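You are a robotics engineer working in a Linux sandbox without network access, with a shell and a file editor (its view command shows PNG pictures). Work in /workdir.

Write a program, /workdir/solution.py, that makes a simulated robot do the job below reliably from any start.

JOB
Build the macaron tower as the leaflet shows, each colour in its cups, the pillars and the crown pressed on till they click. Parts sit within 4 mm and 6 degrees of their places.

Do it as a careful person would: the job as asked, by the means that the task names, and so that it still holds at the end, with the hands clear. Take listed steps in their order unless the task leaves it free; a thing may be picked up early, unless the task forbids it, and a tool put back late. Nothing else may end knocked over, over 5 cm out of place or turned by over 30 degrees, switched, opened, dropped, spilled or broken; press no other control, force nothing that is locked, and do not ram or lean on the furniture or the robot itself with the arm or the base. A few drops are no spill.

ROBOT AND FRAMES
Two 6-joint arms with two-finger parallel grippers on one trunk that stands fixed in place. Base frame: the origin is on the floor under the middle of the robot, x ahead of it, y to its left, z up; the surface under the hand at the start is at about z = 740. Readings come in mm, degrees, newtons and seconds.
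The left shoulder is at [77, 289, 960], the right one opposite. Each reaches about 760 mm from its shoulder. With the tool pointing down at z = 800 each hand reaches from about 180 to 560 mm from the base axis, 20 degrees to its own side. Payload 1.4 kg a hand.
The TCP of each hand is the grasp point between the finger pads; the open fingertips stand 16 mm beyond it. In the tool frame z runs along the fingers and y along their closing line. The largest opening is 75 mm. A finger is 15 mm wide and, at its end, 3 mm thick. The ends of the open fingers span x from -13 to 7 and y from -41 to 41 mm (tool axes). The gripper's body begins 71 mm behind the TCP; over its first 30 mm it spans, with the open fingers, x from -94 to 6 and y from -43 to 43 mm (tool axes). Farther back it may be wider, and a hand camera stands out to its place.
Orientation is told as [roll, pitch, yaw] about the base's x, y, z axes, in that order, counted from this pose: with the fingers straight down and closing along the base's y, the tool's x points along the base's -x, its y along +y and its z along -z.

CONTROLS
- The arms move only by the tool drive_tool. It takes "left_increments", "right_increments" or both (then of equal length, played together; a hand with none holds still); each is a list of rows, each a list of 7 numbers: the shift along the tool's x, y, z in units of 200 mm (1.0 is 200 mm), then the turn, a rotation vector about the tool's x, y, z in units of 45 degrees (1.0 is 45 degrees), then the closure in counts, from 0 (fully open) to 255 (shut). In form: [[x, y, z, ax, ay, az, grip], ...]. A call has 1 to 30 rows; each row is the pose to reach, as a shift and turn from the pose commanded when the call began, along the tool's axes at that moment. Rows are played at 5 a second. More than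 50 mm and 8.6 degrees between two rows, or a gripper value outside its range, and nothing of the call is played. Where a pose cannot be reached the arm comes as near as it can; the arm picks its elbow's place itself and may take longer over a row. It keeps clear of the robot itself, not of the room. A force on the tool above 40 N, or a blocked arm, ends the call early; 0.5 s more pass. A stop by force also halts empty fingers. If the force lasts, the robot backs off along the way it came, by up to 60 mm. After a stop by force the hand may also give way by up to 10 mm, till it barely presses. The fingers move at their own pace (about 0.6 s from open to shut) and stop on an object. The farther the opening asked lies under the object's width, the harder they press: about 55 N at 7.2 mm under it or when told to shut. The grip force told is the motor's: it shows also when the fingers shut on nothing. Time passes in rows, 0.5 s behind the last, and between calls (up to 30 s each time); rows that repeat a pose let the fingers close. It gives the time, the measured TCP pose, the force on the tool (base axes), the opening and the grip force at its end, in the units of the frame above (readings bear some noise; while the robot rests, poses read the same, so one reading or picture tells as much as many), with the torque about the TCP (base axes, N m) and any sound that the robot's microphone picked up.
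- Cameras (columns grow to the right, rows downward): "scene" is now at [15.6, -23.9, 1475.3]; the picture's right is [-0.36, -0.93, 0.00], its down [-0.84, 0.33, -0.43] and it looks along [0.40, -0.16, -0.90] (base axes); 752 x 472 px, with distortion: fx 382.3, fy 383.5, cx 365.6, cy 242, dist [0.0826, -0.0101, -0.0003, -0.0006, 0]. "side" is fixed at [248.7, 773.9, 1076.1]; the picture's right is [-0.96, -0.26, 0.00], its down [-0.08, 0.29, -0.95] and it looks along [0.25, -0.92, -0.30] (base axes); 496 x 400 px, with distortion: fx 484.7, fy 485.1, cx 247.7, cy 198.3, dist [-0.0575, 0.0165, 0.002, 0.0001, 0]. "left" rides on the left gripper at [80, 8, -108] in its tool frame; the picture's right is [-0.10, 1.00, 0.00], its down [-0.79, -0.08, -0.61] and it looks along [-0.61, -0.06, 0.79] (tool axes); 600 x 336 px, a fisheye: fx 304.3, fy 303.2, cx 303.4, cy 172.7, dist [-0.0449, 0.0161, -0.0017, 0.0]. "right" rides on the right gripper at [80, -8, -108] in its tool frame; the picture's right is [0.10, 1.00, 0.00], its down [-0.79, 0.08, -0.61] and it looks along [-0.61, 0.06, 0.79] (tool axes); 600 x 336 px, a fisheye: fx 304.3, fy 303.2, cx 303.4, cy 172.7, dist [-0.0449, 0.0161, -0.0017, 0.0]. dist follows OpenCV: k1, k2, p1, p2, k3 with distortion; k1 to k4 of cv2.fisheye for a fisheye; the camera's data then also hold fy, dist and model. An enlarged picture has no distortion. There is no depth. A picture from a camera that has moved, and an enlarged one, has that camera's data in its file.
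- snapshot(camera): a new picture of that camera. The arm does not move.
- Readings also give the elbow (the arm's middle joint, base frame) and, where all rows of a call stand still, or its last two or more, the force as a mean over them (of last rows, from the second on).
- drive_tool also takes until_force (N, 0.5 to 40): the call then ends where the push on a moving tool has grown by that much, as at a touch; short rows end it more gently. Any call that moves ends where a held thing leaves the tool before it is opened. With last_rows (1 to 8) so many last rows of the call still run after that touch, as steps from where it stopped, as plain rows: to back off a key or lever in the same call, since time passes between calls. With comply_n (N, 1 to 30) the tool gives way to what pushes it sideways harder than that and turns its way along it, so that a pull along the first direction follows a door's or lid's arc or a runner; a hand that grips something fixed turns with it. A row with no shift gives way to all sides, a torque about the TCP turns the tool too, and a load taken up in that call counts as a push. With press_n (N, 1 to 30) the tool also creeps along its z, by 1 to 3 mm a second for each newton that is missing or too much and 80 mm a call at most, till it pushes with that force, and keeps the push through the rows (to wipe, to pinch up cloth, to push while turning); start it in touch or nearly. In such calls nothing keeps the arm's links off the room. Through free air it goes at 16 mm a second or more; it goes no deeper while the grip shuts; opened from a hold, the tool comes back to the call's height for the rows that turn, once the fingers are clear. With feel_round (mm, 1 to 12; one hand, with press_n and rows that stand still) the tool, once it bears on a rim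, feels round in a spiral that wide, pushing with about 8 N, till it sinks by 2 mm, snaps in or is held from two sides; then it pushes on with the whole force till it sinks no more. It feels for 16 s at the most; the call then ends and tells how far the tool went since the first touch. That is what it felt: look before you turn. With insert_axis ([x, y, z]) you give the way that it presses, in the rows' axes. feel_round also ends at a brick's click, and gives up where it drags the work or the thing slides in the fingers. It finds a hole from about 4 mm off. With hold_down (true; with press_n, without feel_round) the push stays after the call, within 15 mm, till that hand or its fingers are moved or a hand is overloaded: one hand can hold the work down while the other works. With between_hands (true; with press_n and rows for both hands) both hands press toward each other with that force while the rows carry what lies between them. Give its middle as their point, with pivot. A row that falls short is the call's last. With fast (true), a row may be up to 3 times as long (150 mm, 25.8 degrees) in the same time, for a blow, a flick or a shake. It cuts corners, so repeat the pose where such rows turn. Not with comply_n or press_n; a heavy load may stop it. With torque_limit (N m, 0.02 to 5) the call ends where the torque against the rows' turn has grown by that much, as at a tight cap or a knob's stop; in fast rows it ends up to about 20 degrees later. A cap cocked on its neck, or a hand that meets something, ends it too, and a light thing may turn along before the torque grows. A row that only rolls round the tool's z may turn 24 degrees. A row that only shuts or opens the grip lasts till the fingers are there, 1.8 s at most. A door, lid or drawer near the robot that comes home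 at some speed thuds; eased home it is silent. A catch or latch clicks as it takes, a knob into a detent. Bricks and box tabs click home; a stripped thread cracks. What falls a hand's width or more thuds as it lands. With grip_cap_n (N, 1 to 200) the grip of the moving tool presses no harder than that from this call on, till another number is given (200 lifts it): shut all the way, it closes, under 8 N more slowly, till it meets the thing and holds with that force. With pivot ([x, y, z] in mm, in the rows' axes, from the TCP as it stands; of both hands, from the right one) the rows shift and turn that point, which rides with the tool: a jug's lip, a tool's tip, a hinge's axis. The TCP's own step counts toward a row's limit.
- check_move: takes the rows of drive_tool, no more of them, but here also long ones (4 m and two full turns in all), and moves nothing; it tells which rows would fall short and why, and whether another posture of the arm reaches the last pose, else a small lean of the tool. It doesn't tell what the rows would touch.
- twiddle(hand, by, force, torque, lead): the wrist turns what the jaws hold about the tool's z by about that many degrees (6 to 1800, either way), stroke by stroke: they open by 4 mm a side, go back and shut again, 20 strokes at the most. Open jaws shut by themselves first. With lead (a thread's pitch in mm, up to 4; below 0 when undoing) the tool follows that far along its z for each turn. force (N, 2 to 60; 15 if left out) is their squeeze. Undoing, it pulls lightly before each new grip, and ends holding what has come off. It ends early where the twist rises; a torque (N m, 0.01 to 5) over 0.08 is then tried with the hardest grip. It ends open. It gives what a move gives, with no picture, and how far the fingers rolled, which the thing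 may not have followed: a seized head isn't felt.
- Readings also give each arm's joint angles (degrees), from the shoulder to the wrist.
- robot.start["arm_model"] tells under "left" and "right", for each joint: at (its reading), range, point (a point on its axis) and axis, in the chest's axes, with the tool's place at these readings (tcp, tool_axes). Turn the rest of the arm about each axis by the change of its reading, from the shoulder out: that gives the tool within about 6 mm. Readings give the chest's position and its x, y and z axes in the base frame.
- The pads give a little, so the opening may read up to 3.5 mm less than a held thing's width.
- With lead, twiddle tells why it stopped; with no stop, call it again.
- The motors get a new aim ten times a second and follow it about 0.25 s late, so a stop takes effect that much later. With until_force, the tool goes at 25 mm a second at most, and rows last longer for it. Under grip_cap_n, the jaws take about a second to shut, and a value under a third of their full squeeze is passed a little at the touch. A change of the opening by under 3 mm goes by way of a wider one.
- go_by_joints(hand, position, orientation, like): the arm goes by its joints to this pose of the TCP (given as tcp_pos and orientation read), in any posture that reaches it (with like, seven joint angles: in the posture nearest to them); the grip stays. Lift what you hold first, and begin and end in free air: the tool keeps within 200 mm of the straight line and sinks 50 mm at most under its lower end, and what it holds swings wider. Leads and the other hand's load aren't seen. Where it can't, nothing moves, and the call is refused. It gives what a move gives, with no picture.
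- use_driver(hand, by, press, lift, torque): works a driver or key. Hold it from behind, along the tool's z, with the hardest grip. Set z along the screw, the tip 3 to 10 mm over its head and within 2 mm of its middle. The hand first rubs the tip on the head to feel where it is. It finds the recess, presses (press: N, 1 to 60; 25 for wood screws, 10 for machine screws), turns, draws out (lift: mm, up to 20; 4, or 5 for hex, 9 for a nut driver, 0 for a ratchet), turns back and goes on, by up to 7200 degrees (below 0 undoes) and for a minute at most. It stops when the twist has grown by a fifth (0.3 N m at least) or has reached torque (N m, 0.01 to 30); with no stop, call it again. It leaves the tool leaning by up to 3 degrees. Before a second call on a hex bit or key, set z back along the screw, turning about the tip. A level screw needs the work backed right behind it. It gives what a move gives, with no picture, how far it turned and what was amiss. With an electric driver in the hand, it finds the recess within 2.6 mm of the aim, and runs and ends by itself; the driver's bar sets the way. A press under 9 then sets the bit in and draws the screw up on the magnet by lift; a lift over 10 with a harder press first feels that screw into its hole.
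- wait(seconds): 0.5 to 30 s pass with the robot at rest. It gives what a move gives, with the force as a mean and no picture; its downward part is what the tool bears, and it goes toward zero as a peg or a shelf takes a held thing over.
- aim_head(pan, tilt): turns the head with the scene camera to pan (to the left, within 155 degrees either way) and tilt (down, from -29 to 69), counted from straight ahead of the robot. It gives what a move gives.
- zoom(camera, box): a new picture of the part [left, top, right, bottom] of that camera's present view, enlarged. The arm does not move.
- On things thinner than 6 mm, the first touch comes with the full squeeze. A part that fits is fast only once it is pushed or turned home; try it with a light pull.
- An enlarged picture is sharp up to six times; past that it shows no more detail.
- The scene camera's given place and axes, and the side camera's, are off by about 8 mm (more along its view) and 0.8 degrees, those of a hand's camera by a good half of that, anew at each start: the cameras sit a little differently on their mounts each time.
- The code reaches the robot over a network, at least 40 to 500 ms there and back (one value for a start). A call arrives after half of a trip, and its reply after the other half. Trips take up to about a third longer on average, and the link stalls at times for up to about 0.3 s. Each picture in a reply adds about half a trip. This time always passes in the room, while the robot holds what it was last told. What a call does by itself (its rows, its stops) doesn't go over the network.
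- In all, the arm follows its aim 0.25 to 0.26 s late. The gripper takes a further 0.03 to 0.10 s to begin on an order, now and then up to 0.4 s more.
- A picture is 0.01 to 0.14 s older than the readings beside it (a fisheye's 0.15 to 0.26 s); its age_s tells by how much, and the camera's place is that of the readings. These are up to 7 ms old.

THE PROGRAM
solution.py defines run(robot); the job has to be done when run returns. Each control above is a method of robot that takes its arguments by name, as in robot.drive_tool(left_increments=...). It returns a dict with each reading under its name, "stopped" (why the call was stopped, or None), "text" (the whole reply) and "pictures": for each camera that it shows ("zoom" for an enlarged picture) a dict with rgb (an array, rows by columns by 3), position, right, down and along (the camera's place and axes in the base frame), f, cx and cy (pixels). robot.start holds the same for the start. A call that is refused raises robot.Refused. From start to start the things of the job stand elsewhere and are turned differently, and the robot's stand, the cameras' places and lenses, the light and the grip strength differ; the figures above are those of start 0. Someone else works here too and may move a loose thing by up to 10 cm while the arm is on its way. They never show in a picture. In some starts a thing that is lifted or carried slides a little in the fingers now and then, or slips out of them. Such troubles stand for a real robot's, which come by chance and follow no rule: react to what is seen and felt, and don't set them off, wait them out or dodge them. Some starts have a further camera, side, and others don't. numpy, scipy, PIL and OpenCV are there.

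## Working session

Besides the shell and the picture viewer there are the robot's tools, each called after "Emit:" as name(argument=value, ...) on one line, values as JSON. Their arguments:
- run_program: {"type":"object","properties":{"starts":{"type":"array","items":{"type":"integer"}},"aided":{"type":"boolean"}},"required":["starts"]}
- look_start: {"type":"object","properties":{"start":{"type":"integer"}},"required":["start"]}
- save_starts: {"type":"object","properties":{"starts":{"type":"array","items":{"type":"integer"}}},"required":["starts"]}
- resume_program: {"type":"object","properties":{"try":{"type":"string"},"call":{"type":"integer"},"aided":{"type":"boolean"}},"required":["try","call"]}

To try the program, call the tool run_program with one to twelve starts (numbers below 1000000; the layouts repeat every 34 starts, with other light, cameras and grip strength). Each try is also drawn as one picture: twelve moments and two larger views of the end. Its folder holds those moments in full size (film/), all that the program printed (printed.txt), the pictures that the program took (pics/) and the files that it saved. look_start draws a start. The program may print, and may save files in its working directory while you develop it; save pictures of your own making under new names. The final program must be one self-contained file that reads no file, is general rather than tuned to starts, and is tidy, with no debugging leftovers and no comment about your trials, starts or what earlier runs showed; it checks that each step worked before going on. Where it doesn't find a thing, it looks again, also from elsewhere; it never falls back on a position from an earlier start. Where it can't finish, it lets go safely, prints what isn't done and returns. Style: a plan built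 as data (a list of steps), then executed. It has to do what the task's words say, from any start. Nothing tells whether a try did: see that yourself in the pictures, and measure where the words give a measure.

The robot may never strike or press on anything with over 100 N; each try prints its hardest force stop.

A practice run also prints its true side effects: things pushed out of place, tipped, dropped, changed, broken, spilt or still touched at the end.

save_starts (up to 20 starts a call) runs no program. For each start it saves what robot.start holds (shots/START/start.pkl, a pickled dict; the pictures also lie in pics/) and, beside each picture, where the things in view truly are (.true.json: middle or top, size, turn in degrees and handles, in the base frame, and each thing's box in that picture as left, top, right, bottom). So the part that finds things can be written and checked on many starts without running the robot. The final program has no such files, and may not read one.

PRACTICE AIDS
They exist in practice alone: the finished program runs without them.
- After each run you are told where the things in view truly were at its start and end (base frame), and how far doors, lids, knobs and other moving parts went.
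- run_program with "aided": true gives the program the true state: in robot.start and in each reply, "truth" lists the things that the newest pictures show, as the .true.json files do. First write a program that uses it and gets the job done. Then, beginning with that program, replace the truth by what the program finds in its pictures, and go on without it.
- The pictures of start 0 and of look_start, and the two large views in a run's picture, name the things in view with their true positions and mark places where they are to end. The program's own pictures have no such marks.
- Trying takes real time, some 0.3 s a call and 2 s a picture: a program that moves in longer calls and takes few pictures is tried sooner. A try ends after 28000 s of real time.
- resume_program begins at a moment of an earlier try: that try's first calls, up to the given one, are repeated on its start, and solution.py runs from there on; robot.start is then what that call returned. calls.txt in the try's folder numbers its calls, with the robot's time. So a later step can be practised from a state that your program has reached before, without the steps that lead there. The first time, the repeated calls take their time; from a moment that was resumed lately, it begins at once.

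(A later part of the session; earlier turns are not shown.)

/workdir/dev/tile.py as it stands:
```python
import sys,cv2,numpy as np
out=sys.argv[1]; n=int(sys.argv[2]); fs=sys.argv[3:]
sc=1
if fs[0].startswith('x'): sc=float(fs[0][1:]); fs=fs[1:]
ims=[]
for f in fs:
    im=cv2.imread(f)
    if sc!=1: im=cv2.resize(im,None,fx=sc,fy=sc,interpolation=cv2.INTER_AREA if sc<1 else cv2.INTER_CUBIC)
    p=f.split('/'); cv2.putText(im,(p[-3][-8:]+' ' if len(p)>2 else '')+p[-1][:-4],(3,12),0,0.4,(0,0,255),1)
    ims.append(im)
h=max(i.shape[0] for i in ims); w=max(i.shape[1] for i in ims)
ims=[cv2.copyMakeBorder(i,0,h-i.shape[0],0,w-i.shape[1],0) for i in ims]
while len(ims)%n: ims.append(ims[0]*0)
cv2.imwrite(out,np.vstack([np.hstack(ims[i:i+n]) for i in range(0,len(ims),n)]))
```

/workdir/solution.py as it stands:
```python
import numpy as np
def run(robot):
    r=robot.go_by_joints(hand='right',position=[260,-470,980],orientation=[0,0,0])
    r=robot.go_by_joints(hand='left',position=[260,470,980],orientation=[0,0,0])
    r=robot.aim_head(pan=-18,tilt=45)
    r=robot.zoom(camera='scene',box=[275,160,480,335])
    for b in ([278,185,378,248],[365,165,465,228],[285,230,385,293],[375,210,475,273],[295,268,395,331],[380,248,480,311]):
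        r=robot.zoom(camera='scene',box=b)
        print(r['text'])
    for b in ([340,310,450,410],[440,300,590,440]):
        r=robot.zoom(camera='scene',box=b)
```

View /workdir/dev/t.png

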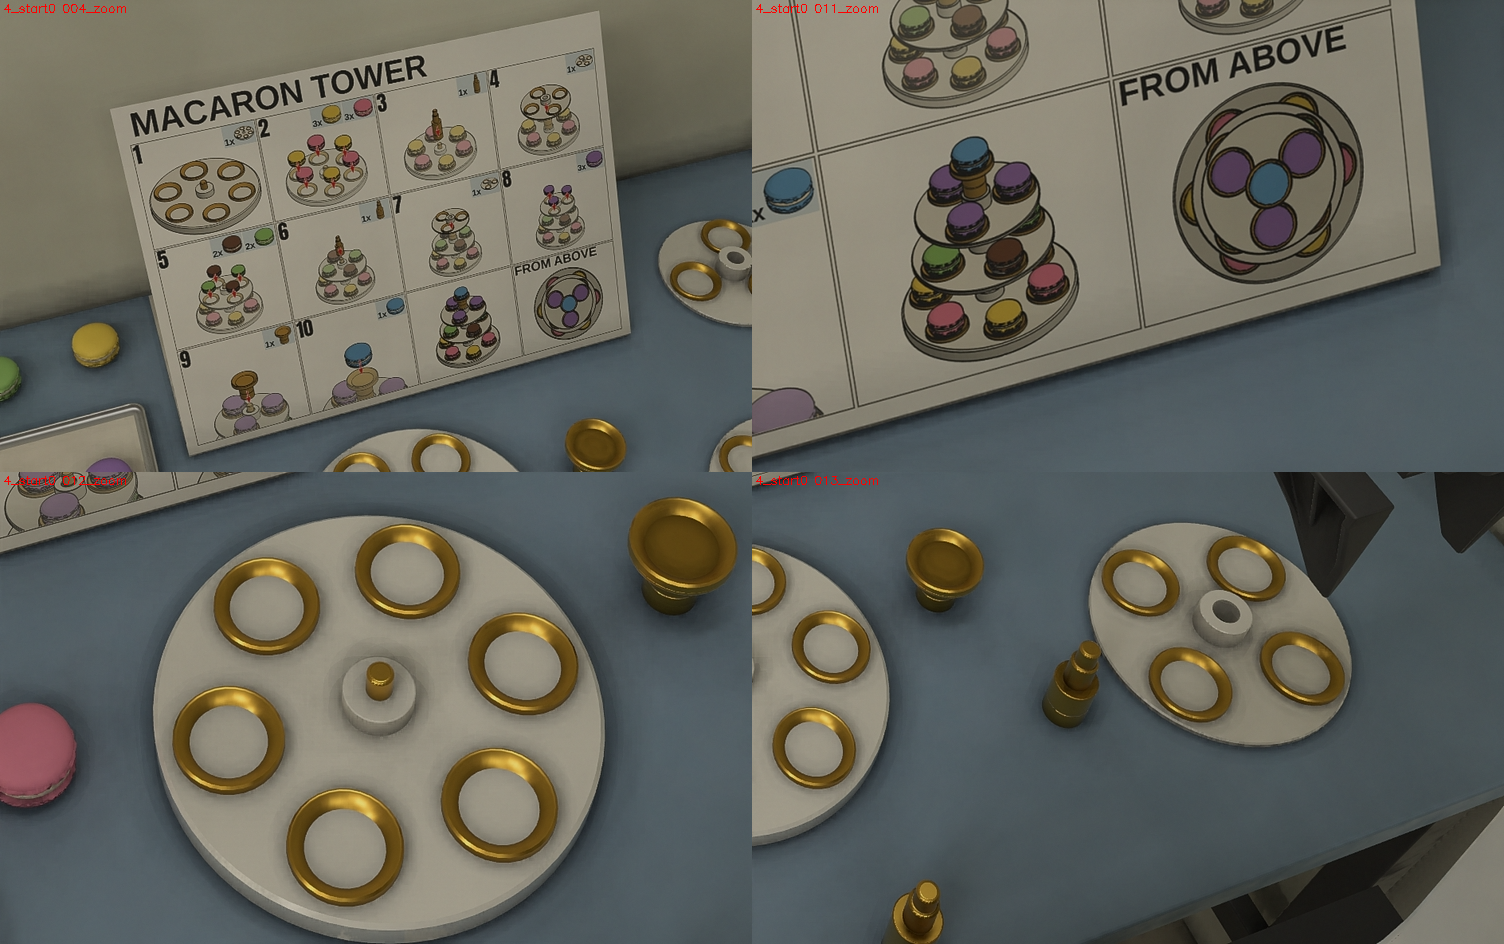

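Emit:
look_start(start=11)

```text
t: 0.0
left_tcp_pos: [305.5, 132.1, 989.8]
left_orientation: [-0.6, 0.2, -0.1]
left_contact_force: [-0.2, 0.3, -0.2]
left_torque: [-0.03, 0.03, -0.02]
left_grip_width: 74.9
left_grasp_force: 0.0
left_joint angles: [29.8, 13.6, 0.0, 87.2, 79.1, 89.4, 29.7]
left_elbow: [129.9, 259.5, 1217.7]
right_tcp_pos: [291.6, -161.2, 982.5]
right_orientation: [0.4, 0.2, 0.0]
right_contact_force: [0.3, 0.0, 0.5]
right_torque: [0.04, 0.0, 0.0]
right_grip_width: 75.0
right_grasp_force: 0.0
right_joint angles: [26.6, 7.9, 0.0, 95.6, 76.5, 89.6, 26.6]
right_elbow: [107.4, -274.5, 1219.7]
chest position: [-0.0, 0.1, 959.9]
chest axes: [[1.0, -0.0004, 0.0], [0.0004, 1.0, 0.0], [0.0, 0.0, 1.0]]
pictures: runs/005_start11/pics/000_scene.png, runs/005_start11/pics/000_right.png, runs/005_start11/pics/000_left.png, runs/005_start11/pics/000_side.png
```

```bash
cd /workdir; cat > dev/reach.py <<'E'
import json,glob,pickle,numpy as np
L=np.array([60,300]);R=np.array([60,-300])
allm=[]
for s in range(34):
    T={}
    for f in glob.glob(f'shots/{s}/pics/*.true.json'):
        for t in json.load(open(f))['things']:
            T[(t['name'],tuple(t['centre']))]=t
    d={}
    m=[]
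    for (n,c),t in T.items():
        c=np.array(c[:2])
        if 'macaron' in n: m.append((min(np.linalg.norm(c-L),np.linalg.norm(c-R)),np.linalg.norm(c-R)))
        else: d[n]=(int(np.linalg.norm(c-R)),int(np.linalg.norm(c-L)))
    m=np.array(m)
    print(s,'base',d['tower base'],'large',d['large tier'][0],'small',d['small tier'][0],'far macs',sorted([int(x) for x in m[:,0] if x>520]),'right<=600:',int((m[:,1]<600).sum()))
E
python3 dev/reach.py
```

```text
0 base (363, 615) large 364 small 606 far macs [549, 608, 645, 689] right<=600: 6
1 base (411, 644) large 447 small 634 far macs [523, 553, 592, 606, 690] right<=600: 6
2 base (379, 608) large 340 small 568 far macs [528, 638] right<=600: 6
3 base (286, 550) large 369 small 586 far macs [572, 644] right<=600: 8
4 base (418, 644) large 465 small 656 far macs [530, 546, 557, 589, 627, 701] right<=600: 5
5 base (361, 690) large 386 small 624 far macs [530, 569, 586, 596] right<=600: 8
6 base (487, 610) large 368 small 601 far macs [543, 543, 588, 636, 661, 732] right<=600: 4
7 base (281, 610) large 370 small 607 far macs [543, 608] right<=600: 10
8 base (361, 710) large 487 small 682 far macs [571, 577, 640, 679] right<=600: 9
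9 base (327, 577) large 371 small 626 far macs [544, 664, 685] right<=600: 7
10 base (317, 577) large 333 small 613 far macs [528, 644] right<=600: 11
11 base (440, 639) large 485 small 733 far macs [522, 525, 527, 574, 604, 663, 718, 728] right<=600: 4
12 base (402, 684) large 454 small 721 far macs [524, 528, 596, 618, 699] right<=600: 7
13 base (315, 599) large 302 small 586 far macs [585, 603] right<=600: 9
14 base (258, 628) large 280 small 542 far macs [] right<=600: 10
15 base (314, 587) large 367 small 555 far macs [555, 559] right<=600: 9
16 base (459, 622) large 393 small 685 far macs [525, 526, 620, 662, 734] right<=600: 4
17 base (402, 684) large 497 small 699 far macs [521, 607, 610, 676, 707] right<=600: 5
18 base (307, 573) large 358 small 596 far macs [523, 529, 588, 620] right<=600: 7
19 base (362, 614) large 418 small 639 far macs [528, 559, 618, 665] right<=600: 8
20 base (314, 587) large 320 small 574 far macs [548, 555, 578, 612, 636] right<=600: 7
21 base (372, 670) large 500 small 670 far macs [524, 588, 684, 726] right<=600: 8
22 base (365, 623) large 343 small 612 far macs [585, 609, 620, 674] right<=600: 8
23 base (326, 602) large 443 small 632 far macs [520, 540, 597, 621, 698, 724] right<=600: 5
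24 base (481, 691) large 428 small 678 far macs [534, 565, 570, 577, 617, 685, 738] right<=600: 6
25 base (309, 646) large 448 small 633 far macs [563, 608, 619, 682] right<=600: 8
26 base (352, 656) large 429 small 674 far macs [525, 592, 620] right<=600: 9
27 base (363, 771) large 490 small 714 far macs [600, 624, 675, 738] right<=600: 8
28 base (362, 614) large 400 small 607 far macs [557, 566, 670] right<=600: 7
29 base (498, 617) large 397 small 647 far macs [531, 562, 600, 603, 715, 738] right<=600: 5
30 base (373, 632) large 405 small 601 far macs [597, 670] right<=600: 7
31 base (235, 593) large 400 small 588 far macs [521, 549, 640] right<=600: 8
32 base (432, 602) large 392 small 669 far macs [565, 586, 591, 663, 703] right<=600: 5
33 base (400, 721) large 468 small 659 far macs [620, 673, 684, 686] right<=600: 8
```

View /workdir/runs/005_start11/pics/000_scene.png

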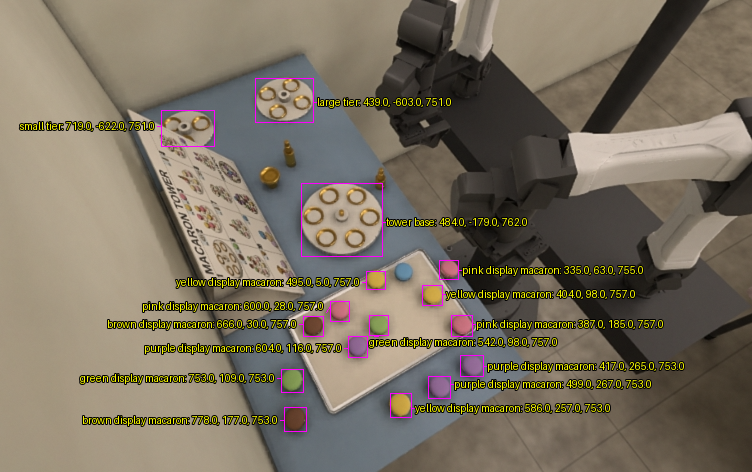

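View /workdir/runs/005_start11/pics/000_side.png

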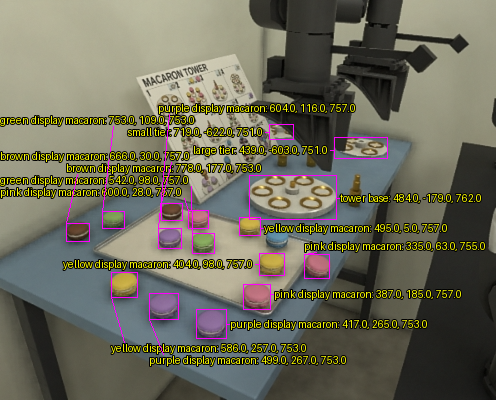

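```bash
cd /workdir; cat > dev/kin0.py <<'E'
import pickle,numpy as np
from scipy.spatial.transform import Rotation as Rot
def fk(m,q):
    R=np.eye(3);t=np.zeros(3);pts=[];axs=[]
    for i in [0,1,3,4,5,6]:
        a=np.array(m['axis'][i]);a/=np.linalg.norm(a);p=np.array(m['point'][i])
        pts.append(R@p+t);axs.append(R@a)
        Ri=Rot.from_rotvec(a*np.radians(q[i]-m['at'][i])).as_matrix()
        t=t+R@(p-Ri@p);R=R@Ri
    return np.array(pts),np.array(axs),R@np.array(m['tcp'])+t,R@np.array(m['tool_axes']).T
np.set_printoptions(precision=3,suppress=True)
for side in ('left','right'):
    A=[]
    for s in range(34):
        st=pickle.load(open(f'shots/{s}/start.pkl','rb'))
        m=st['arm_model'][side]
        p,a,t,R=fk(m,[0,0,0,90,90,90,0])
        A.append(np.vstack([p,a,t,R]))
    print(side);print(np.mean(A,0));print(np.std(A,0).max(), m['range'])
for s in range(34):
    st=pickle.load(open(f'shots/{s}/start.pkl','rb'))
    o=[]
    for side in ('left','right'):
        c=st['pictures'][side];R=Rot.from_euler('xyz',st[side+'_orientation'],degrees=True).as_matrix()@np.diag([-1,1,-1])
        o+=[R.T@(c['position']-st[side+'_tcp_pos']),R.T@c['along'],R.T@c['right'],c['cx'],c['cy'],c['dist']]
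    if s<3: print(o)
E
python3 dev/kin0.py
```

```text
left
[[ 60.    300.    -40.9  ]
 [ 80.001 299.974  -0.   ]
 [ 79.998 299.975 263.996]
 [325.005 299.971 324.003]
 [364.494 299.997 250.006]
 [325.003 299.995 214.701]
 [  0.      0.     -1.   ]
 [  0.      1.      0.   ]
 [  0.      1.     -0.   ]
 [  0.      1.     -0.   ]
 [  1.     -0.      0.   ]
 [ -0.      0.      1.   ]
 [281.014 299.988  83.705]
 [ -1.      0.      0.   ]
 [  0.      1.     -0.   ]
 [ -0.     -0.     -1.   ]]
0.0392968137450968 [[-148.0, 173.0], [-88.0, 118.0], [0.0, 0.0], [2.0, 175.0], [-88.0, 88.0], [2.0, 178.0], [-118.0, 118.0]]
right
[[  60.    -300.     -40.9  ]
 [  80.007 -299.973   -0.   ]
 [  79.999 -299.979  263.994]
 [ 324.992 -299.965  323.993]
 [ 364.495 -299.998  249.995]
 [ 324.998 -299.992  214.689]
 [   0.       0.       1.   ]
 [  -0.       1.       0.   ]
 [  -0.       1.      -0.   ]
 [  -0.       1.      -0.   ]
 [  -1.      -0.       0.   ]
 [  -0.       0.      -1.   ]
 [ 281.002 -299.992   83.7  ]
 [  -1.      -0.      -0.   ]
 [  -0.       1.       0.   ]
 [   0.       0.      -1.   ]]
0.03744293833616155 [[-148.0, 173.0], [-88.0, 118.0], [0.0, 0.0], [2.0, 175.0], [-88.0, 88.0], [2.0, 178.0], [-118.0, 118.0]]
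[array([  80.383,    8.058, -107.106]), array([-0.611, -0.058,  0.789]), array([-0.097,  0.995, -0.001]), 303.4, 172.7, array([-0.045,  0.016, -0.002,  0.   ]), array([  79.474,   -7.982, -108.32 ]), array([-0.612,  0.061,  0.789]), array([ 0.098,  0.995, -0.001]), 303.4, 172.7, array([-0.045,  0.016, -0.002,  0.   ])]
[array([  80.581,    7.589, -106.939]), array([-0.609, -0.059,  0.791]), array([-0.097,  0.995, -0.   ]), 303.4, 172.7, array([-0.045,  0.016, -0.002,  0.   ]), array([  79.338,   -6.856, -108.13 ]), array([-0.609,  0.06 ,  0.791]), array([ 0.098,  0.995, -0.   ]), 303.4, 172.7, array([-0.045,  0.016, -0.002,  0.   ])]
[array([  79.154,    8.074, -107.128]), array([-0.608, -0.059,  0.791]), array([-0.097,  0.995, -0.001]), 303.4, 172.7, array([-0.045,  0.016, -0.002,  0.   ]), array([  79.973,   -8.473, -108.206]), array([-0.608,  0.06 ,  0.792]), array([ 0.097,  0.995, -0.001]), 303.4, 172.7, array([-0.045,  0.016, -0.002,  0.   ])]
```

```bash
cd /workdir; cat > dev/lib0.py <<'E'
import pickle, time
import numpy as np, cv2
from scipy.spatial.transform import Rotation as Rot
np.set_printoptions(precision=1,suppress=True,linewidth=200)
R0=np.diag([-1.,1,-1])
def rot(o): return Rot.from_euler('xyz',o,degrees=True).as_matrix()@R0
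def rpy(R): return Rot.from_matrix(R@R0).as_euler('xyz',degrees=True)
def Rz(a): return Rot.from_euler('z',a,degrees=True).as_matrix()
def Ry(a): return Rot.from_euler('y',a,degrees=True).as_matrix()
def tool(az,pitch,spin=0): return Rz(az)@Ry(-pitch)@Rz(spin)@R0
FOOT={'left':np.array([60.,300]),'right':np.array([60.,-300])}
def azim(h,p):
    d=np.array(p[:2])-FOOT[h]; return np.degrees(np.arctan2(d[1],d[0]))
LOG=[]
class Bot:
    def __init__(s,robot):
        s.robot=robot; s.last=robot.start; s.grip={'left':0,'right':0}
        s.cmd={h:(np.array(s.last[h+'_tcp_pos']),rot(s.last[h+'_orientation'])) for h in ('left','right')}
    def note(s,kind,r,**k):
        if 'left_tcp_pos' in r: s.last=r
        LOG.append(dict(kind=kind,r=r,last={a:b for a,b in s.last.items() if a!='pictures'},cmd=dict(s.cmd),**k)); return r
    def pose(s,h): return np.array(s.last[h+'_tcp_pos']),rot(s.last[h+'_orientation'])
    def go(s,h,p,R):
        r=s.robot.go_by_joints(hand=h,position=[float(x) for x in p],orientation=[float(x) for x in rpy(R)])
        s.cmd[h]=(np.array(p,float),R); return s.note('go',r)
    def move(s,h,p=None,R=None,grip=None,step=30,hold=0,**k):
        p0,Ra=s.cmd[h]
        p=p0 if p is None else np.array(p,float); R=Ra if R is None else R
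        if grip is not None: s.grip[h]=grip
        d=Ra.T@(p-p0); w=Rot.from_matrix(Ra.T@R).as_rotvec(degrees=True)
        n=int(max(1,np.ceil(np.linalg.norm(d)/step),np.ceil(np.linalg.norm(w)/7)))
        rows=[[*map(float,d*t/200),*map(float,w*t/45),s.grip[h]] for t in [*(np.arange(1,n+1)/n),*[1]*hold]]
        r=s.robot.drive_tool(**{h+'_increments':rows},**k)
        s.cmd[h]=(p,R); return s.note('move',r)
    def show(s,h,tag=''):
        p,R=s.pose(h); pc,Rc=s.cmd[h]
        print(tag,'t',s.last['t'],'p',p,'err',p-pc,'rerr',Rot.from_matrix(R@Rc.T).as_rotvec(degrees=True),'F',s.last[h+'_contact_force'],'q',s.last[h+'_joint angles'],'w',s.last[h+'_grip_width'],s.last['stopped'] or '')
    def snap(s,c,**k): return s.note('snap',s.robot.snapshot(camera=c),cam=c,**k)
    def zoom(s,c,box,**k): return s.note('zoom',s.robot.zoom(camera=c,box=[float(b) for b in box]),cam=c,box=box,**k)
    def wait(s,t): return s.note('wait',s.robot.wait(seconds=t))
def dump():
    pickle.dump(LOG,open('log.pkl','wb'))
E
cat > dev/e1.py <<'E'
def run(robot):
    b=Bot(robot); t0=time.time()
    print([ (t['name'],t['centre']) for t in robot.start['truth']][:30])
    print(robot.start['truth'][0])
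    B=np.array([t['centre'] for t in robot.start['truth'] if t['name']=='tower base'][0])
    b.go('left',[260,470,980],tool(0,0)); b.show('left')
    h='right'
    rng=np.random.default_rng(0)
    az=azim(h,B)
    for (dx,dy,z,pitch,spin) in [(0,0,900,0,0),(0,0,850,0,0),(0,0,820,0,0),(0,0,850,0,0),(0,0,900,0,0),(0,60,850,0,0),(0,-60,850,0,0),(0,0,850,0,0),(-60,0,850,0,0),(0,0,850,0,45),(0,0,850,0,90),(0,0,850,0,-45),(0,0,850,0,-90),(0,0,850,20,0),(0,0,850,35,0),(-40,0,880,-15,0),(-30,0,950,0,0),(0,0,850,0,0)]:
        p=np.array([B[0]+dx,B[1]+dy,z])
        b.move(h,p,tool(az,pitch,spin),hold=1); b.show(h,f'{dx,dy,z,pitch,spin}')
        b.snap(h)
    print('wall',time.time()-t0)
    b.zoom(h,[150,20,450,300]); b.zoom(h,[0,0,600,336])
    print('small steps')
    for d in [(1,0,0)]*4+[(-1,0,0)]*6+[(0,1,0)]*4+[(0,-1,0)]*6+[(0,0,1)]*5+[(0,0,-1)]*6:
        b.move(h,b.cmd[h][0]+d); b.show(h,str(d))
    b.wait(2); b.show(h,'wait')
    print('wall',time.time()-t0)
    dump()
E
cat dev/lib0.py dev/e1.py > solution.py
```

```text
(no output)
```

Emit:
run_program(starts=[0], aided=true)

```text
start 0: the program ran to its end; ended at 70 s after 71 calls; force stops 0; side effects: none; picture: runs/006_start0/film.png
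truly, at the start (base frame, mm): tower base middle [411.0, -205.0, 762.0], turned -93.0 degrees; large tier middle [350.0, -520.0, 751.0], turned -10.0 degrees; small tier middle [588.0, -599.0, 751.0], turned 65.0 degrees; pink display macaron middle [358.0, 138.0, 757.0], turned -20.0 degrees; yellow display macaron middle [569.0, 234.0, 753.0], turned 107.0 degrees; pink display macaron middle [660.0, 197.0, 753.0], turned 171.0 degrees; yellow display macaron middle [402.0, 30.0, 757.0], turned -178.0 degrees; pink display macaron middle [438.0, -53.0, 753.0], turned 47.0 degrees; yellow display macaron middle [687.0, 12.0, 753.0], turned -34.0 degrees; green display macaron middle [424.0, 90.0, 757.0], turned -164.0 degrees; brown display macaron middle [354.0, 276.0, 753.0], turned 60.0 degrees; green display macaron middle [675.0, 103.0, 753.0], turned -19.0 degrees; brown display macaron middle [264.0, -95.0, 753.0], turned 61.0 degrees; purple display macaron middle [271.0, 276.0, 753.0], turned 70.0 degrees; purple display macaron middle [534.0, 23.0, 757.0], turned 132.0 degrees; purple display macaron middle [536.0, 118.0, 757.0], turned 45.0 degrees
truly, at the end (base frame, mm): tower base middle [411.0, -205.0, 762.0], turned -93.0 degrees; large tier middle [350.0, -520.0, 751.0], turned -10.0 degrees; small tier middle [588.0, -599.0, 751.0], turned 65.0 degrees; pink display macaron middle [358.0, 138.0, 757.0], turned -20.0 degrees; yellow display macaron middle [569.0, 234.0, 753.0], turned 107.0 degrees; pink display macaron middle [660.0, 197.0, 753.0], turned 171.0 degrees; yellow display macaron middle [402.0, 30.0, 757.0], turned -178.0 degrees; pink display macaron middle [438.0, -53.0, 753.0], turned 47.0 degrees; yellow display macaron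 middle [687.0, 12.0, 753.0], turned -34.0 degrees; green display macaron middle [424.0, 90.0, 757.0], turned -164.0 degrees; brown display macaron middle [354.0, 276.0, 753.0], turned 60.0 degrees; green display macaron middle [675.0, 103.0, 753.0], turned -19.0 degrees; brown display macaron middle [264.0, -95.0, 753.0], turned 61.0 degrees; purple display macaron middle [271.0, 276.0, 753.0], turned 70.0 degrees; purple display macaron middle [534.0, 23.0, 757.0], turned 132.0 degrees; purple display macaron middle [536.0, 118.0, 757.0], turned 45.0 degrees
) t 55.1 p [ 407.8 -202.9  848. ] err [-1.2  1.1 -2. ] rerr [-0.1  0.6 -0. ] F [2.3, 0.6, -0.4] q [15.5, 35.0, 0.0, 89.3, 56.3, 89.9, 0.4] w 75.2 
(0, -1, 0) t 56.0 p [ 408.3 -203.5  847.9] err [-0.7  1.5 -2.1] rerr [-0.1  0.6 -0. ] F [1.7, 1.0, -1.1] q [15.4, 35.0, 0.0, 89.3, 56.3, 89.9, 0.3] w 75.2 
(0, -1, 0) t 56.9 p [ 407.8 -203.7  847.5] err [-1.2  2.3 -2.5] rerr [-0.1  0.6 -0. ] F [4.0, 2.0, -0.8] q [15.4, 34.9, 0.0, 89.5, 56.2, 89.9, 0.3] w 75.2 
(0, -1, 0) t 57.7 p [ 407.6 -204.   847.5] err [-1.4  3.  -2.5] rerr [-0.1  0.7 -0. ] F [2.1, 0.6, 0.4] q [15.4, 35.0, 0.0, 89.5, 56.2, 89.9, 0.2] w 75.2 
(0, 0, 1) t 58.6 p [ 407.1 -205.1  847.1] err [-1.9  1.9 -3.9] rerr [-0.1  0.8 -0. ] F [-0.3, -0.1, -0.5] q [15.2, 35.0, 0.0, 89.6, 56.2, 89.9, 0.1] w 75.2 
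(0, 0, 1) t 59.4 p [ 406.9 -205.   847.6] err [-2.1  2.  -4.4] rerr [-0.1  0.7 -0. ] F [2.1, 0.9, -0.6] q [15.2, 34.8, 0.0, 89.6, 56.2, 89.9, 0.1] w 75.2 
(0, 0, 1) t 60.3 p [ 406.9 -205.   847.6] err [-2.1  2.  -5.4] rerr [-0.1  0.7 -0. ] F [1.9, 0.7, -0.5] q [15.2, 34.8, 0.0, 89.6, 56.2, 89.9, 0.1] w 75.2 
(0, 0, 1) t 61.2 p [ 406.9 -205.1  848.5] err [-2.1  1.9 -5.5] rerr [-0.1  0.7 -0. ] F [0.9, 0.7, -1.2] q [15.2, 34.8, 0.0, 89.6, 56.3, 89.9, 0.1] w 75.2 
(0, 0, 1) t 62.0 p [ 406.1 -205.3  849.5] err [-2.9  1.7 -5.5] rerr [-0.1  0.8  0.1] F [-2.3, -0.2, -0.9] q [15.3, 34.6, 0.0, 89.6, 56.6, 89.9, 0.1] w 75.2 
(0, 0, -1) t 62.9 p [ 406.1 -205.5  849.6] err [-2.9  1.5 -4.4] rerr [-0.1  0.8 -0. ] F [1.4, 0.2, -0.7] q [15.2, 34.6, 0.0, 89.6, 56.6, 89.9, 0.1] w 75.2 
(0, 0, -1) t 63.7 p [ 406.2 -205.5  849.6] err [-2.8  1.5 -3.4] rerr [-0.1  0.8 -0. ] F [1.4, 0.8, -0.8] q [15.2, 34.6, 0.0, 89.6, 56.6, 89.9, 0.1] w 75.2 
(0, 0, -1) t 64.6 p [ 406.3 -205.5  849.5] err [-2.7  1.5 -2.5] rerr [-0.1  0.8 -0. ] F [1.4, 0.1, -0.2] q [15.2, 34.6, 0.0, 89.6, 56.6, 89.9, 0.1] w 75.2 
(0, 0, -1) t 65.4 p [ 406.7 -205.3  849.3] err [-2.3  1.7 -1.7] rerr [-0.1  0.7 -0. ] F [1.3, 0.5, -0.3] q [15.2, 34.6, 0.0, 89.6, 56.5, 89.9, 0.1] w 75.2 
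(0, 0, -1) t 66.3 p [ 407.7 -205.3  849.1] err [-1.3  1.7 -0.9] rerr [-0.   0.5 -0. ] F [3.6, 1.5, -0.5] q [15.2, 34.6, 0.0, 89.6, 56.3, 89.9, 0.1] w 75.2 
(0, 0, -1) t 67.2 p [ 408.3 -205.   849. ] err [-0.7  2.   0. ] rerr [ 0.   0.3 -0. ] F [1.8, 0.8, 0.1] q [15.2, 34.6, 0.0, 89.6, 56.1, 89.9, 0.1] w 75.2 
wait t 69.8 p [ 408.2 -205.1  849. ] err [-0.8  1.9  0. ] rerr [ 0.   0.3 -0. ] F [1.0, 0.6, 0.3] q [15.2, 34.6, 0.0, 89.6, 56.1, 89.9, 0.1] w 75.2 
wall 71.18754148483276
```

```bash
cd /workdir; ls runs/006_start0; sed -n 3,40p runs/006_start0/printed.txt | cut -c1-220; python3 dev/tile.py dev/t.png 3 x0.85 $(ls runs/006_start0/pics/*_right.png | sed -n '2,4p;10,17p') $(ls runs/006_start0/pics/*zoom.png | head -1)
```

```text
calls.txt
film
film.png
log.pkl
pics
printed.txt
solution.py
 t 1.6 p [262.1 472.8 978.9] err [ 2.1  2.8 -1.1] rerr [0.6 0.1 0.2] F [2.0, 1.3, 1.6] q [-34.7, 6.0, 0.0, 98.6, 75.2, 90.6, -34.6] w 74.9 
(0, 0, 900, 0, 0) t 3.3 p [ 407.5 -203.8  902.8] err [-3.5  1.2  2.8] rerr [ 0.2  0.3 -0.1] F [-3.1, -0.9, -0.4] q [15.3, 31.2, 0.0, 82.3, 66.7, 89.7, 0.3] w 75.2 
(0, 0, 850, 0, 0) t 4.7 p [ 411.8 -202.5  855.7] err [0.8 2.5 5.7] rerr [ 0.4 -0.5 -0.1] F [0.3, 1.3, 1.2] q [15.3, 34.1, 0.0, 88.6, 56.7, 89.7, 0.3] w 75.2 
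(0, 0, 820, 0, 0) t 6.0 p [ 411.8 -202.1  824.6] err [0.8 2.9 4.6] rerr [ 0.4 -0.3 -0.1] F [-1.0, 0.8, 0.0] q [15.4, 37.0, 0.0, 91.6, 51.0, 89.7, 0.3] w 75.2 
(0, 0, 850, 0, 0) t 7.3 p [ 406.8 -204.1  842.7] err [-4.2  0.9 -7.3] rerr [-0.   1.3 -0.1] F [0.2, 0.5, 0.0] q [15.3, 35.8, 0.0, 89.4, 56.1, 89.7, 0.3] w 75.2 
(0, 0, 900, 0, 0) t 8.7 p [ 407.9 -204.3  894.5] err [-3.1  0.7 -5.5] rerr [ 0.1  0.9 -0.1] F [-3.8, -0.5, -2.1] q [15.2, 32.3, 0.0, 82.7, 65.9, 89.7, 0.2] w 75.2 
(0, 60, 850, 0, 0) t 10.4 p [ 408.2 -146.5  852.4] err [-2.8 -1.5  2.4] rerr [ 0.3  0.4 -0. ] F [-3.3, -1.8, 0.5] q [22.7, 38.4, 0.0, 82.5, 59.3, 89.5, 7.6] w 75.2 
(0, -60, 850, 0, 0) t 12.3 p [ 410. -265.  847.] err [-1.  0. -3.] rerr [-0.   0.8 -0.3] F [1.2, 0.9, -0.8] q [6.7, 33.3, 0.0, 92.4, 55.1, 89.9, -8.1] w 75.2 
(0, 0, 850, 0, 0) t 13.8 p [ 411.8 -205.   852.6] err [0.8 0.  2.6] rerr [ 0.4 -0.5  0.1] F [-2.2, -0.7, 0.6] q [15.0, 34.2, 0.0, 89.3, 55.9, 89.7, -0.2] w 75.2 
(-60, 0, 850, 0, 0) t 15.3 p [ 352.6 -205.4  848.5] err [ 1.6 -0.4 -1.5] rerr [0.1 0.4 0.1] F [1.6, -0.4, -0.1] q [17.5, 24.0, 0.0, 106.2, 50.1, 89.7, 2.3] w 75.2 
(0, 0, 850, 0, 45) t 17.8 p [ 410.  -205.4  851.4] err [-1.  -0.4  1.4] rerr [ 0.2 -0.3 -0.5] F [-2.3, -0.9, 0.6] q [19.6, 31.8, 0.0, 93.5, 54.4, 90.0, -40.1] w 75.2 
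(0, 0, 850, 0, 90) t 20.3 p [ 410.9 -206.7  846.8] err [-0.1 -1.7 -3.2] rerr [-0.1  0.5 -0.6] F [2.6, 0.3, 0.0] q [21.8, 27.1, 0.0, 102.0, 51.4, 89.9, -82.8] w 75.2 
(0, 0, 850, 0, -45) t 25.4 p [ 409.8 -204.3  846.9] err [-1.2  0.7 -3.1] rerr [-0.   0.6  0.6] F [3.5, 1.6, -0.1] q [10.8, 33.0, 0.0, 92.9, 54.7, 89.9, 40.1] w 75.2 
(0, 0, 850, 0, -90) t 27.9 p [ 410.3 -204.5  847.3] err [-0.7  0.5 -2.7] rerr [-0.   0.5  0.7] F [1.0, 0.1, 0.4] q [8.3, 27.1, 0.0, 102.0, 51.4, 90.0, 82.5] w 75.2 
(0, 0, 850, 20, 0) t 31.9 p [ 410.9 -206.8  847.8] err [-0.1 -1.8 -2.2] rerr [-0.2  0.6 -0.4] F [2.8, 1.2, -0.3] q [14.9, 18.5, 0.0, 114.1, 28.0, 90.2, 0.1] w 75.2 
(0, 0, 850, 35, 0) t 33.5 p [ 411.1 -206.   848.2] err [ 0.1 -1.  -1.8] rerr [-0.1  0.5 -0.3] F [1.8, 0.1, -0.4] q [15.0, 8.8, 0.0, 131.4, 5.3, 90.1, 0.2] w 75.2 
(-40, 0, 880, -15, 0) t 36.2 p [ 370.4 -206.6  881.8] err [-0.6 -1.6  1.8] rerr [ 0.2 -0.5  0.3] F [-2.0, -1.1, 0.9] q [16.4, 38.1, 0.0, 80.4, 75.9, 89.7, 1.0] w 75.2 
(-30, 0, 950, 0, 0) t 37.9 p [ 380.9 -205.   946.8] err [-0.1  0.  -3.2] rerr [-0.2  0.6  0.1] F [-1.6, 0.1, -0.6] q [16.3, 24.5, 0.0, 82.4, 73.8, 89.9, 1.2] w 75.2 
(0, 0, 850, 0, 0) t 39.8 p [ 412.3 -202.2  855.7] err [1.3 2.8 5.7] rerr [ 0.3 -0.6  0.1] F [0.0, 0.4, 0.0] q [15.4, 34.1, 0.0, 88.6, 56.6, 89.9, 0.3] w 75.2 
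wall 47.63608479499817
small steps
(1, 0, 0) t 41.4 p [ 411.8 -202.8  854. ] err [-0.2  2.2  4. ] rerr [ 0.2 -0.4  0.1] F [-3.6, -0.5, 0.4] q [15.4, 34.4, 0.0, 88.6, 56.6, 89.9, 0.2] w 75.2 
(1, 0, 0) t 42.2 p [ 411.7 -203.1  852.4] err [-1.3  1.9  2.4] rerr [ 0.1 -0.1 -0. ] F [-1.7, 0.1, 0.3] q [15.3, 34.7, 0.0, 88.5, 56.6, 89.9, 0.2] w 75.2 
(1, 0, 0) t 43.0 p [ 412.4 -203.4  852.4] err [-1.6  1.6  2.4] rerr [ 0.1 -0.2  0.1] F [-3.6, 0.3, 0.4] q [15.3, 34.8, 0.0, 88.4, 56.6, 89.9, 0.1] w 75.2 
(1, 0, 0) t 43.9 p [ 414.1 -202.7  852.4] err [-0.9  2.3  2.4] rerr [ 0.2 -0.3  0.1] F [-3.6, -0.6, -0.1] q [15.3, 35.1, 0.0, 87.9, 56.7, 89.9, 0.1] w 75.2 
(-1, 0, 0) t 44.8 p [ 414.2 -202.6  852.5] err [0.2 2.4 2.5] rerr [ 0.2 -0.4 -0. ] F [-1.6, 1.1, 0.4] q [15.3, 35.1, 0.0, 87.9, 56.7, 89.9, 0.1] w 75.2 
(-1, 0, 0) t 45.6 p [ 414.1 -202.5  852.5] err [1.1 2.5 2.5] rerr [ 0.2 -0.4  0.1] F [-1.1, 0.1, 0.2] q [15.3, 35.1, 0.0, 87.9, 56.6, 89.9, 0.1] w 75.2 
(-1, 0, 0) t 46.5 p [ 413.2 -202.9  852. ] err [1.2 2.1 2. ] rerr [ 0.1 -0.2  0.1] F [0.6, 0.4, 1.2] q [15.3, 35.0, 0.0, 88.1, 56.6, 89.9, 0.1] w 75.2 
(-1, 0, 0) t 47.4 p [ 411.5 -203.5  850.4] err [0.5 1.5 0.4] rerr [0.1 0.1 0.1] F [0.9, -0.3, 0.1] q [15.3, 35.0, 0.0, 88.6, 56.5, 89.9, 0.1] w 75.2 
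(-1, 0, 0) t 48.2 p [ 410.2 -203.5  849.7] err [ 0.2  1.5 -0.3] rerr [0.  0.3 0.1] F [2.2, 0.4, -0.3] q [15.3, 35.0, 0.0, 88.8, 56.5, 89.9, 0.1] w 75.2 
(-1, 0, 0) t 49.1 p [ 408.6 -204.1  848.6] err [-0.4  0.9 -1.4] rerr [-0.   0.5  0.1] F [4.3, 0.7, -0.1] q [15.3, 35.0, 0.0, 89.2, 56.3, 89.9, 0.1] w 75.2 
(0, 1, 0) t 50.0 p [ 408.3 -203.3  848.4] err [-0.7  0.7 -1.6] rerr [-0.   0.5  0.2] F [1.9, -0.2, 0.2] q [15.4, 35.0, 0.0, 89.2, 56.3, 89.9, 0.2] w 75.2 
(0, 1, 0) t 50.8 p [ 408.  -202.6  848.3] err [-1.   0.4 -1.7] rerr [-0.   0.5  0.2] F [1.4, 0.8, 0.6] q [15.6, 35.0, 0.0, 89.2, 56.3, 89.9, 0.3] w 75.2 
(0, 1, 0) t 51.7 p [ 408.  -202.7  848.3] err [-1.  -0.7 -1.7] rerr [-0.   0.5  0.2] F [1.0, 0.2, -0.3] q [15.5, 35.0, 0.0, 89.2, 56.3, 89.9, 0.2] w 75.2 
(0, 1, 0) t 52.5 p [ 407.9 -201.9  848.4] err [-1.1 -0.9 -1.6] rerr [-0.   0.5  0.2] F [1.9, 0.8, -0.3] q [15.7, 35.0, 0.0, 89.2, 56.3, 89.9, 0.4] w 75.2 
(0, -1, 0) t 53.4 p [ 407.9 -202.   848.3] err [-1.1  0.  -1.7] rerr [-0.   0.5  0.1] F [0.5, -0.1, 0.1] q [15.6, 35.0, 0.0, 89.2, 56.3, 89.9, 0.4] w 75.2 
(0, -1, 0) t 54.3 p [ 408.1 -202.3  848.4] err [-0.9  0.7 -1.6] rerr [-0.   0.5  0.1] F [2.6, 0.3, 0.2] q [15.6, 35.0, 0.0, 89.2, 56.3, 89.9, 0.4] w 75.2 
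(0, -1, 0) t 55.1 p [ 407.8 -202.9  848. ] err [-1.2  1.1 -2. ] rerr [-0.1  0.6 -0. ] F [2.3, 0.6, -0.4] q [15.5, 35.0, 0.0, 89.3, 56.3, 89.9, 0.4] w 75.2 
```

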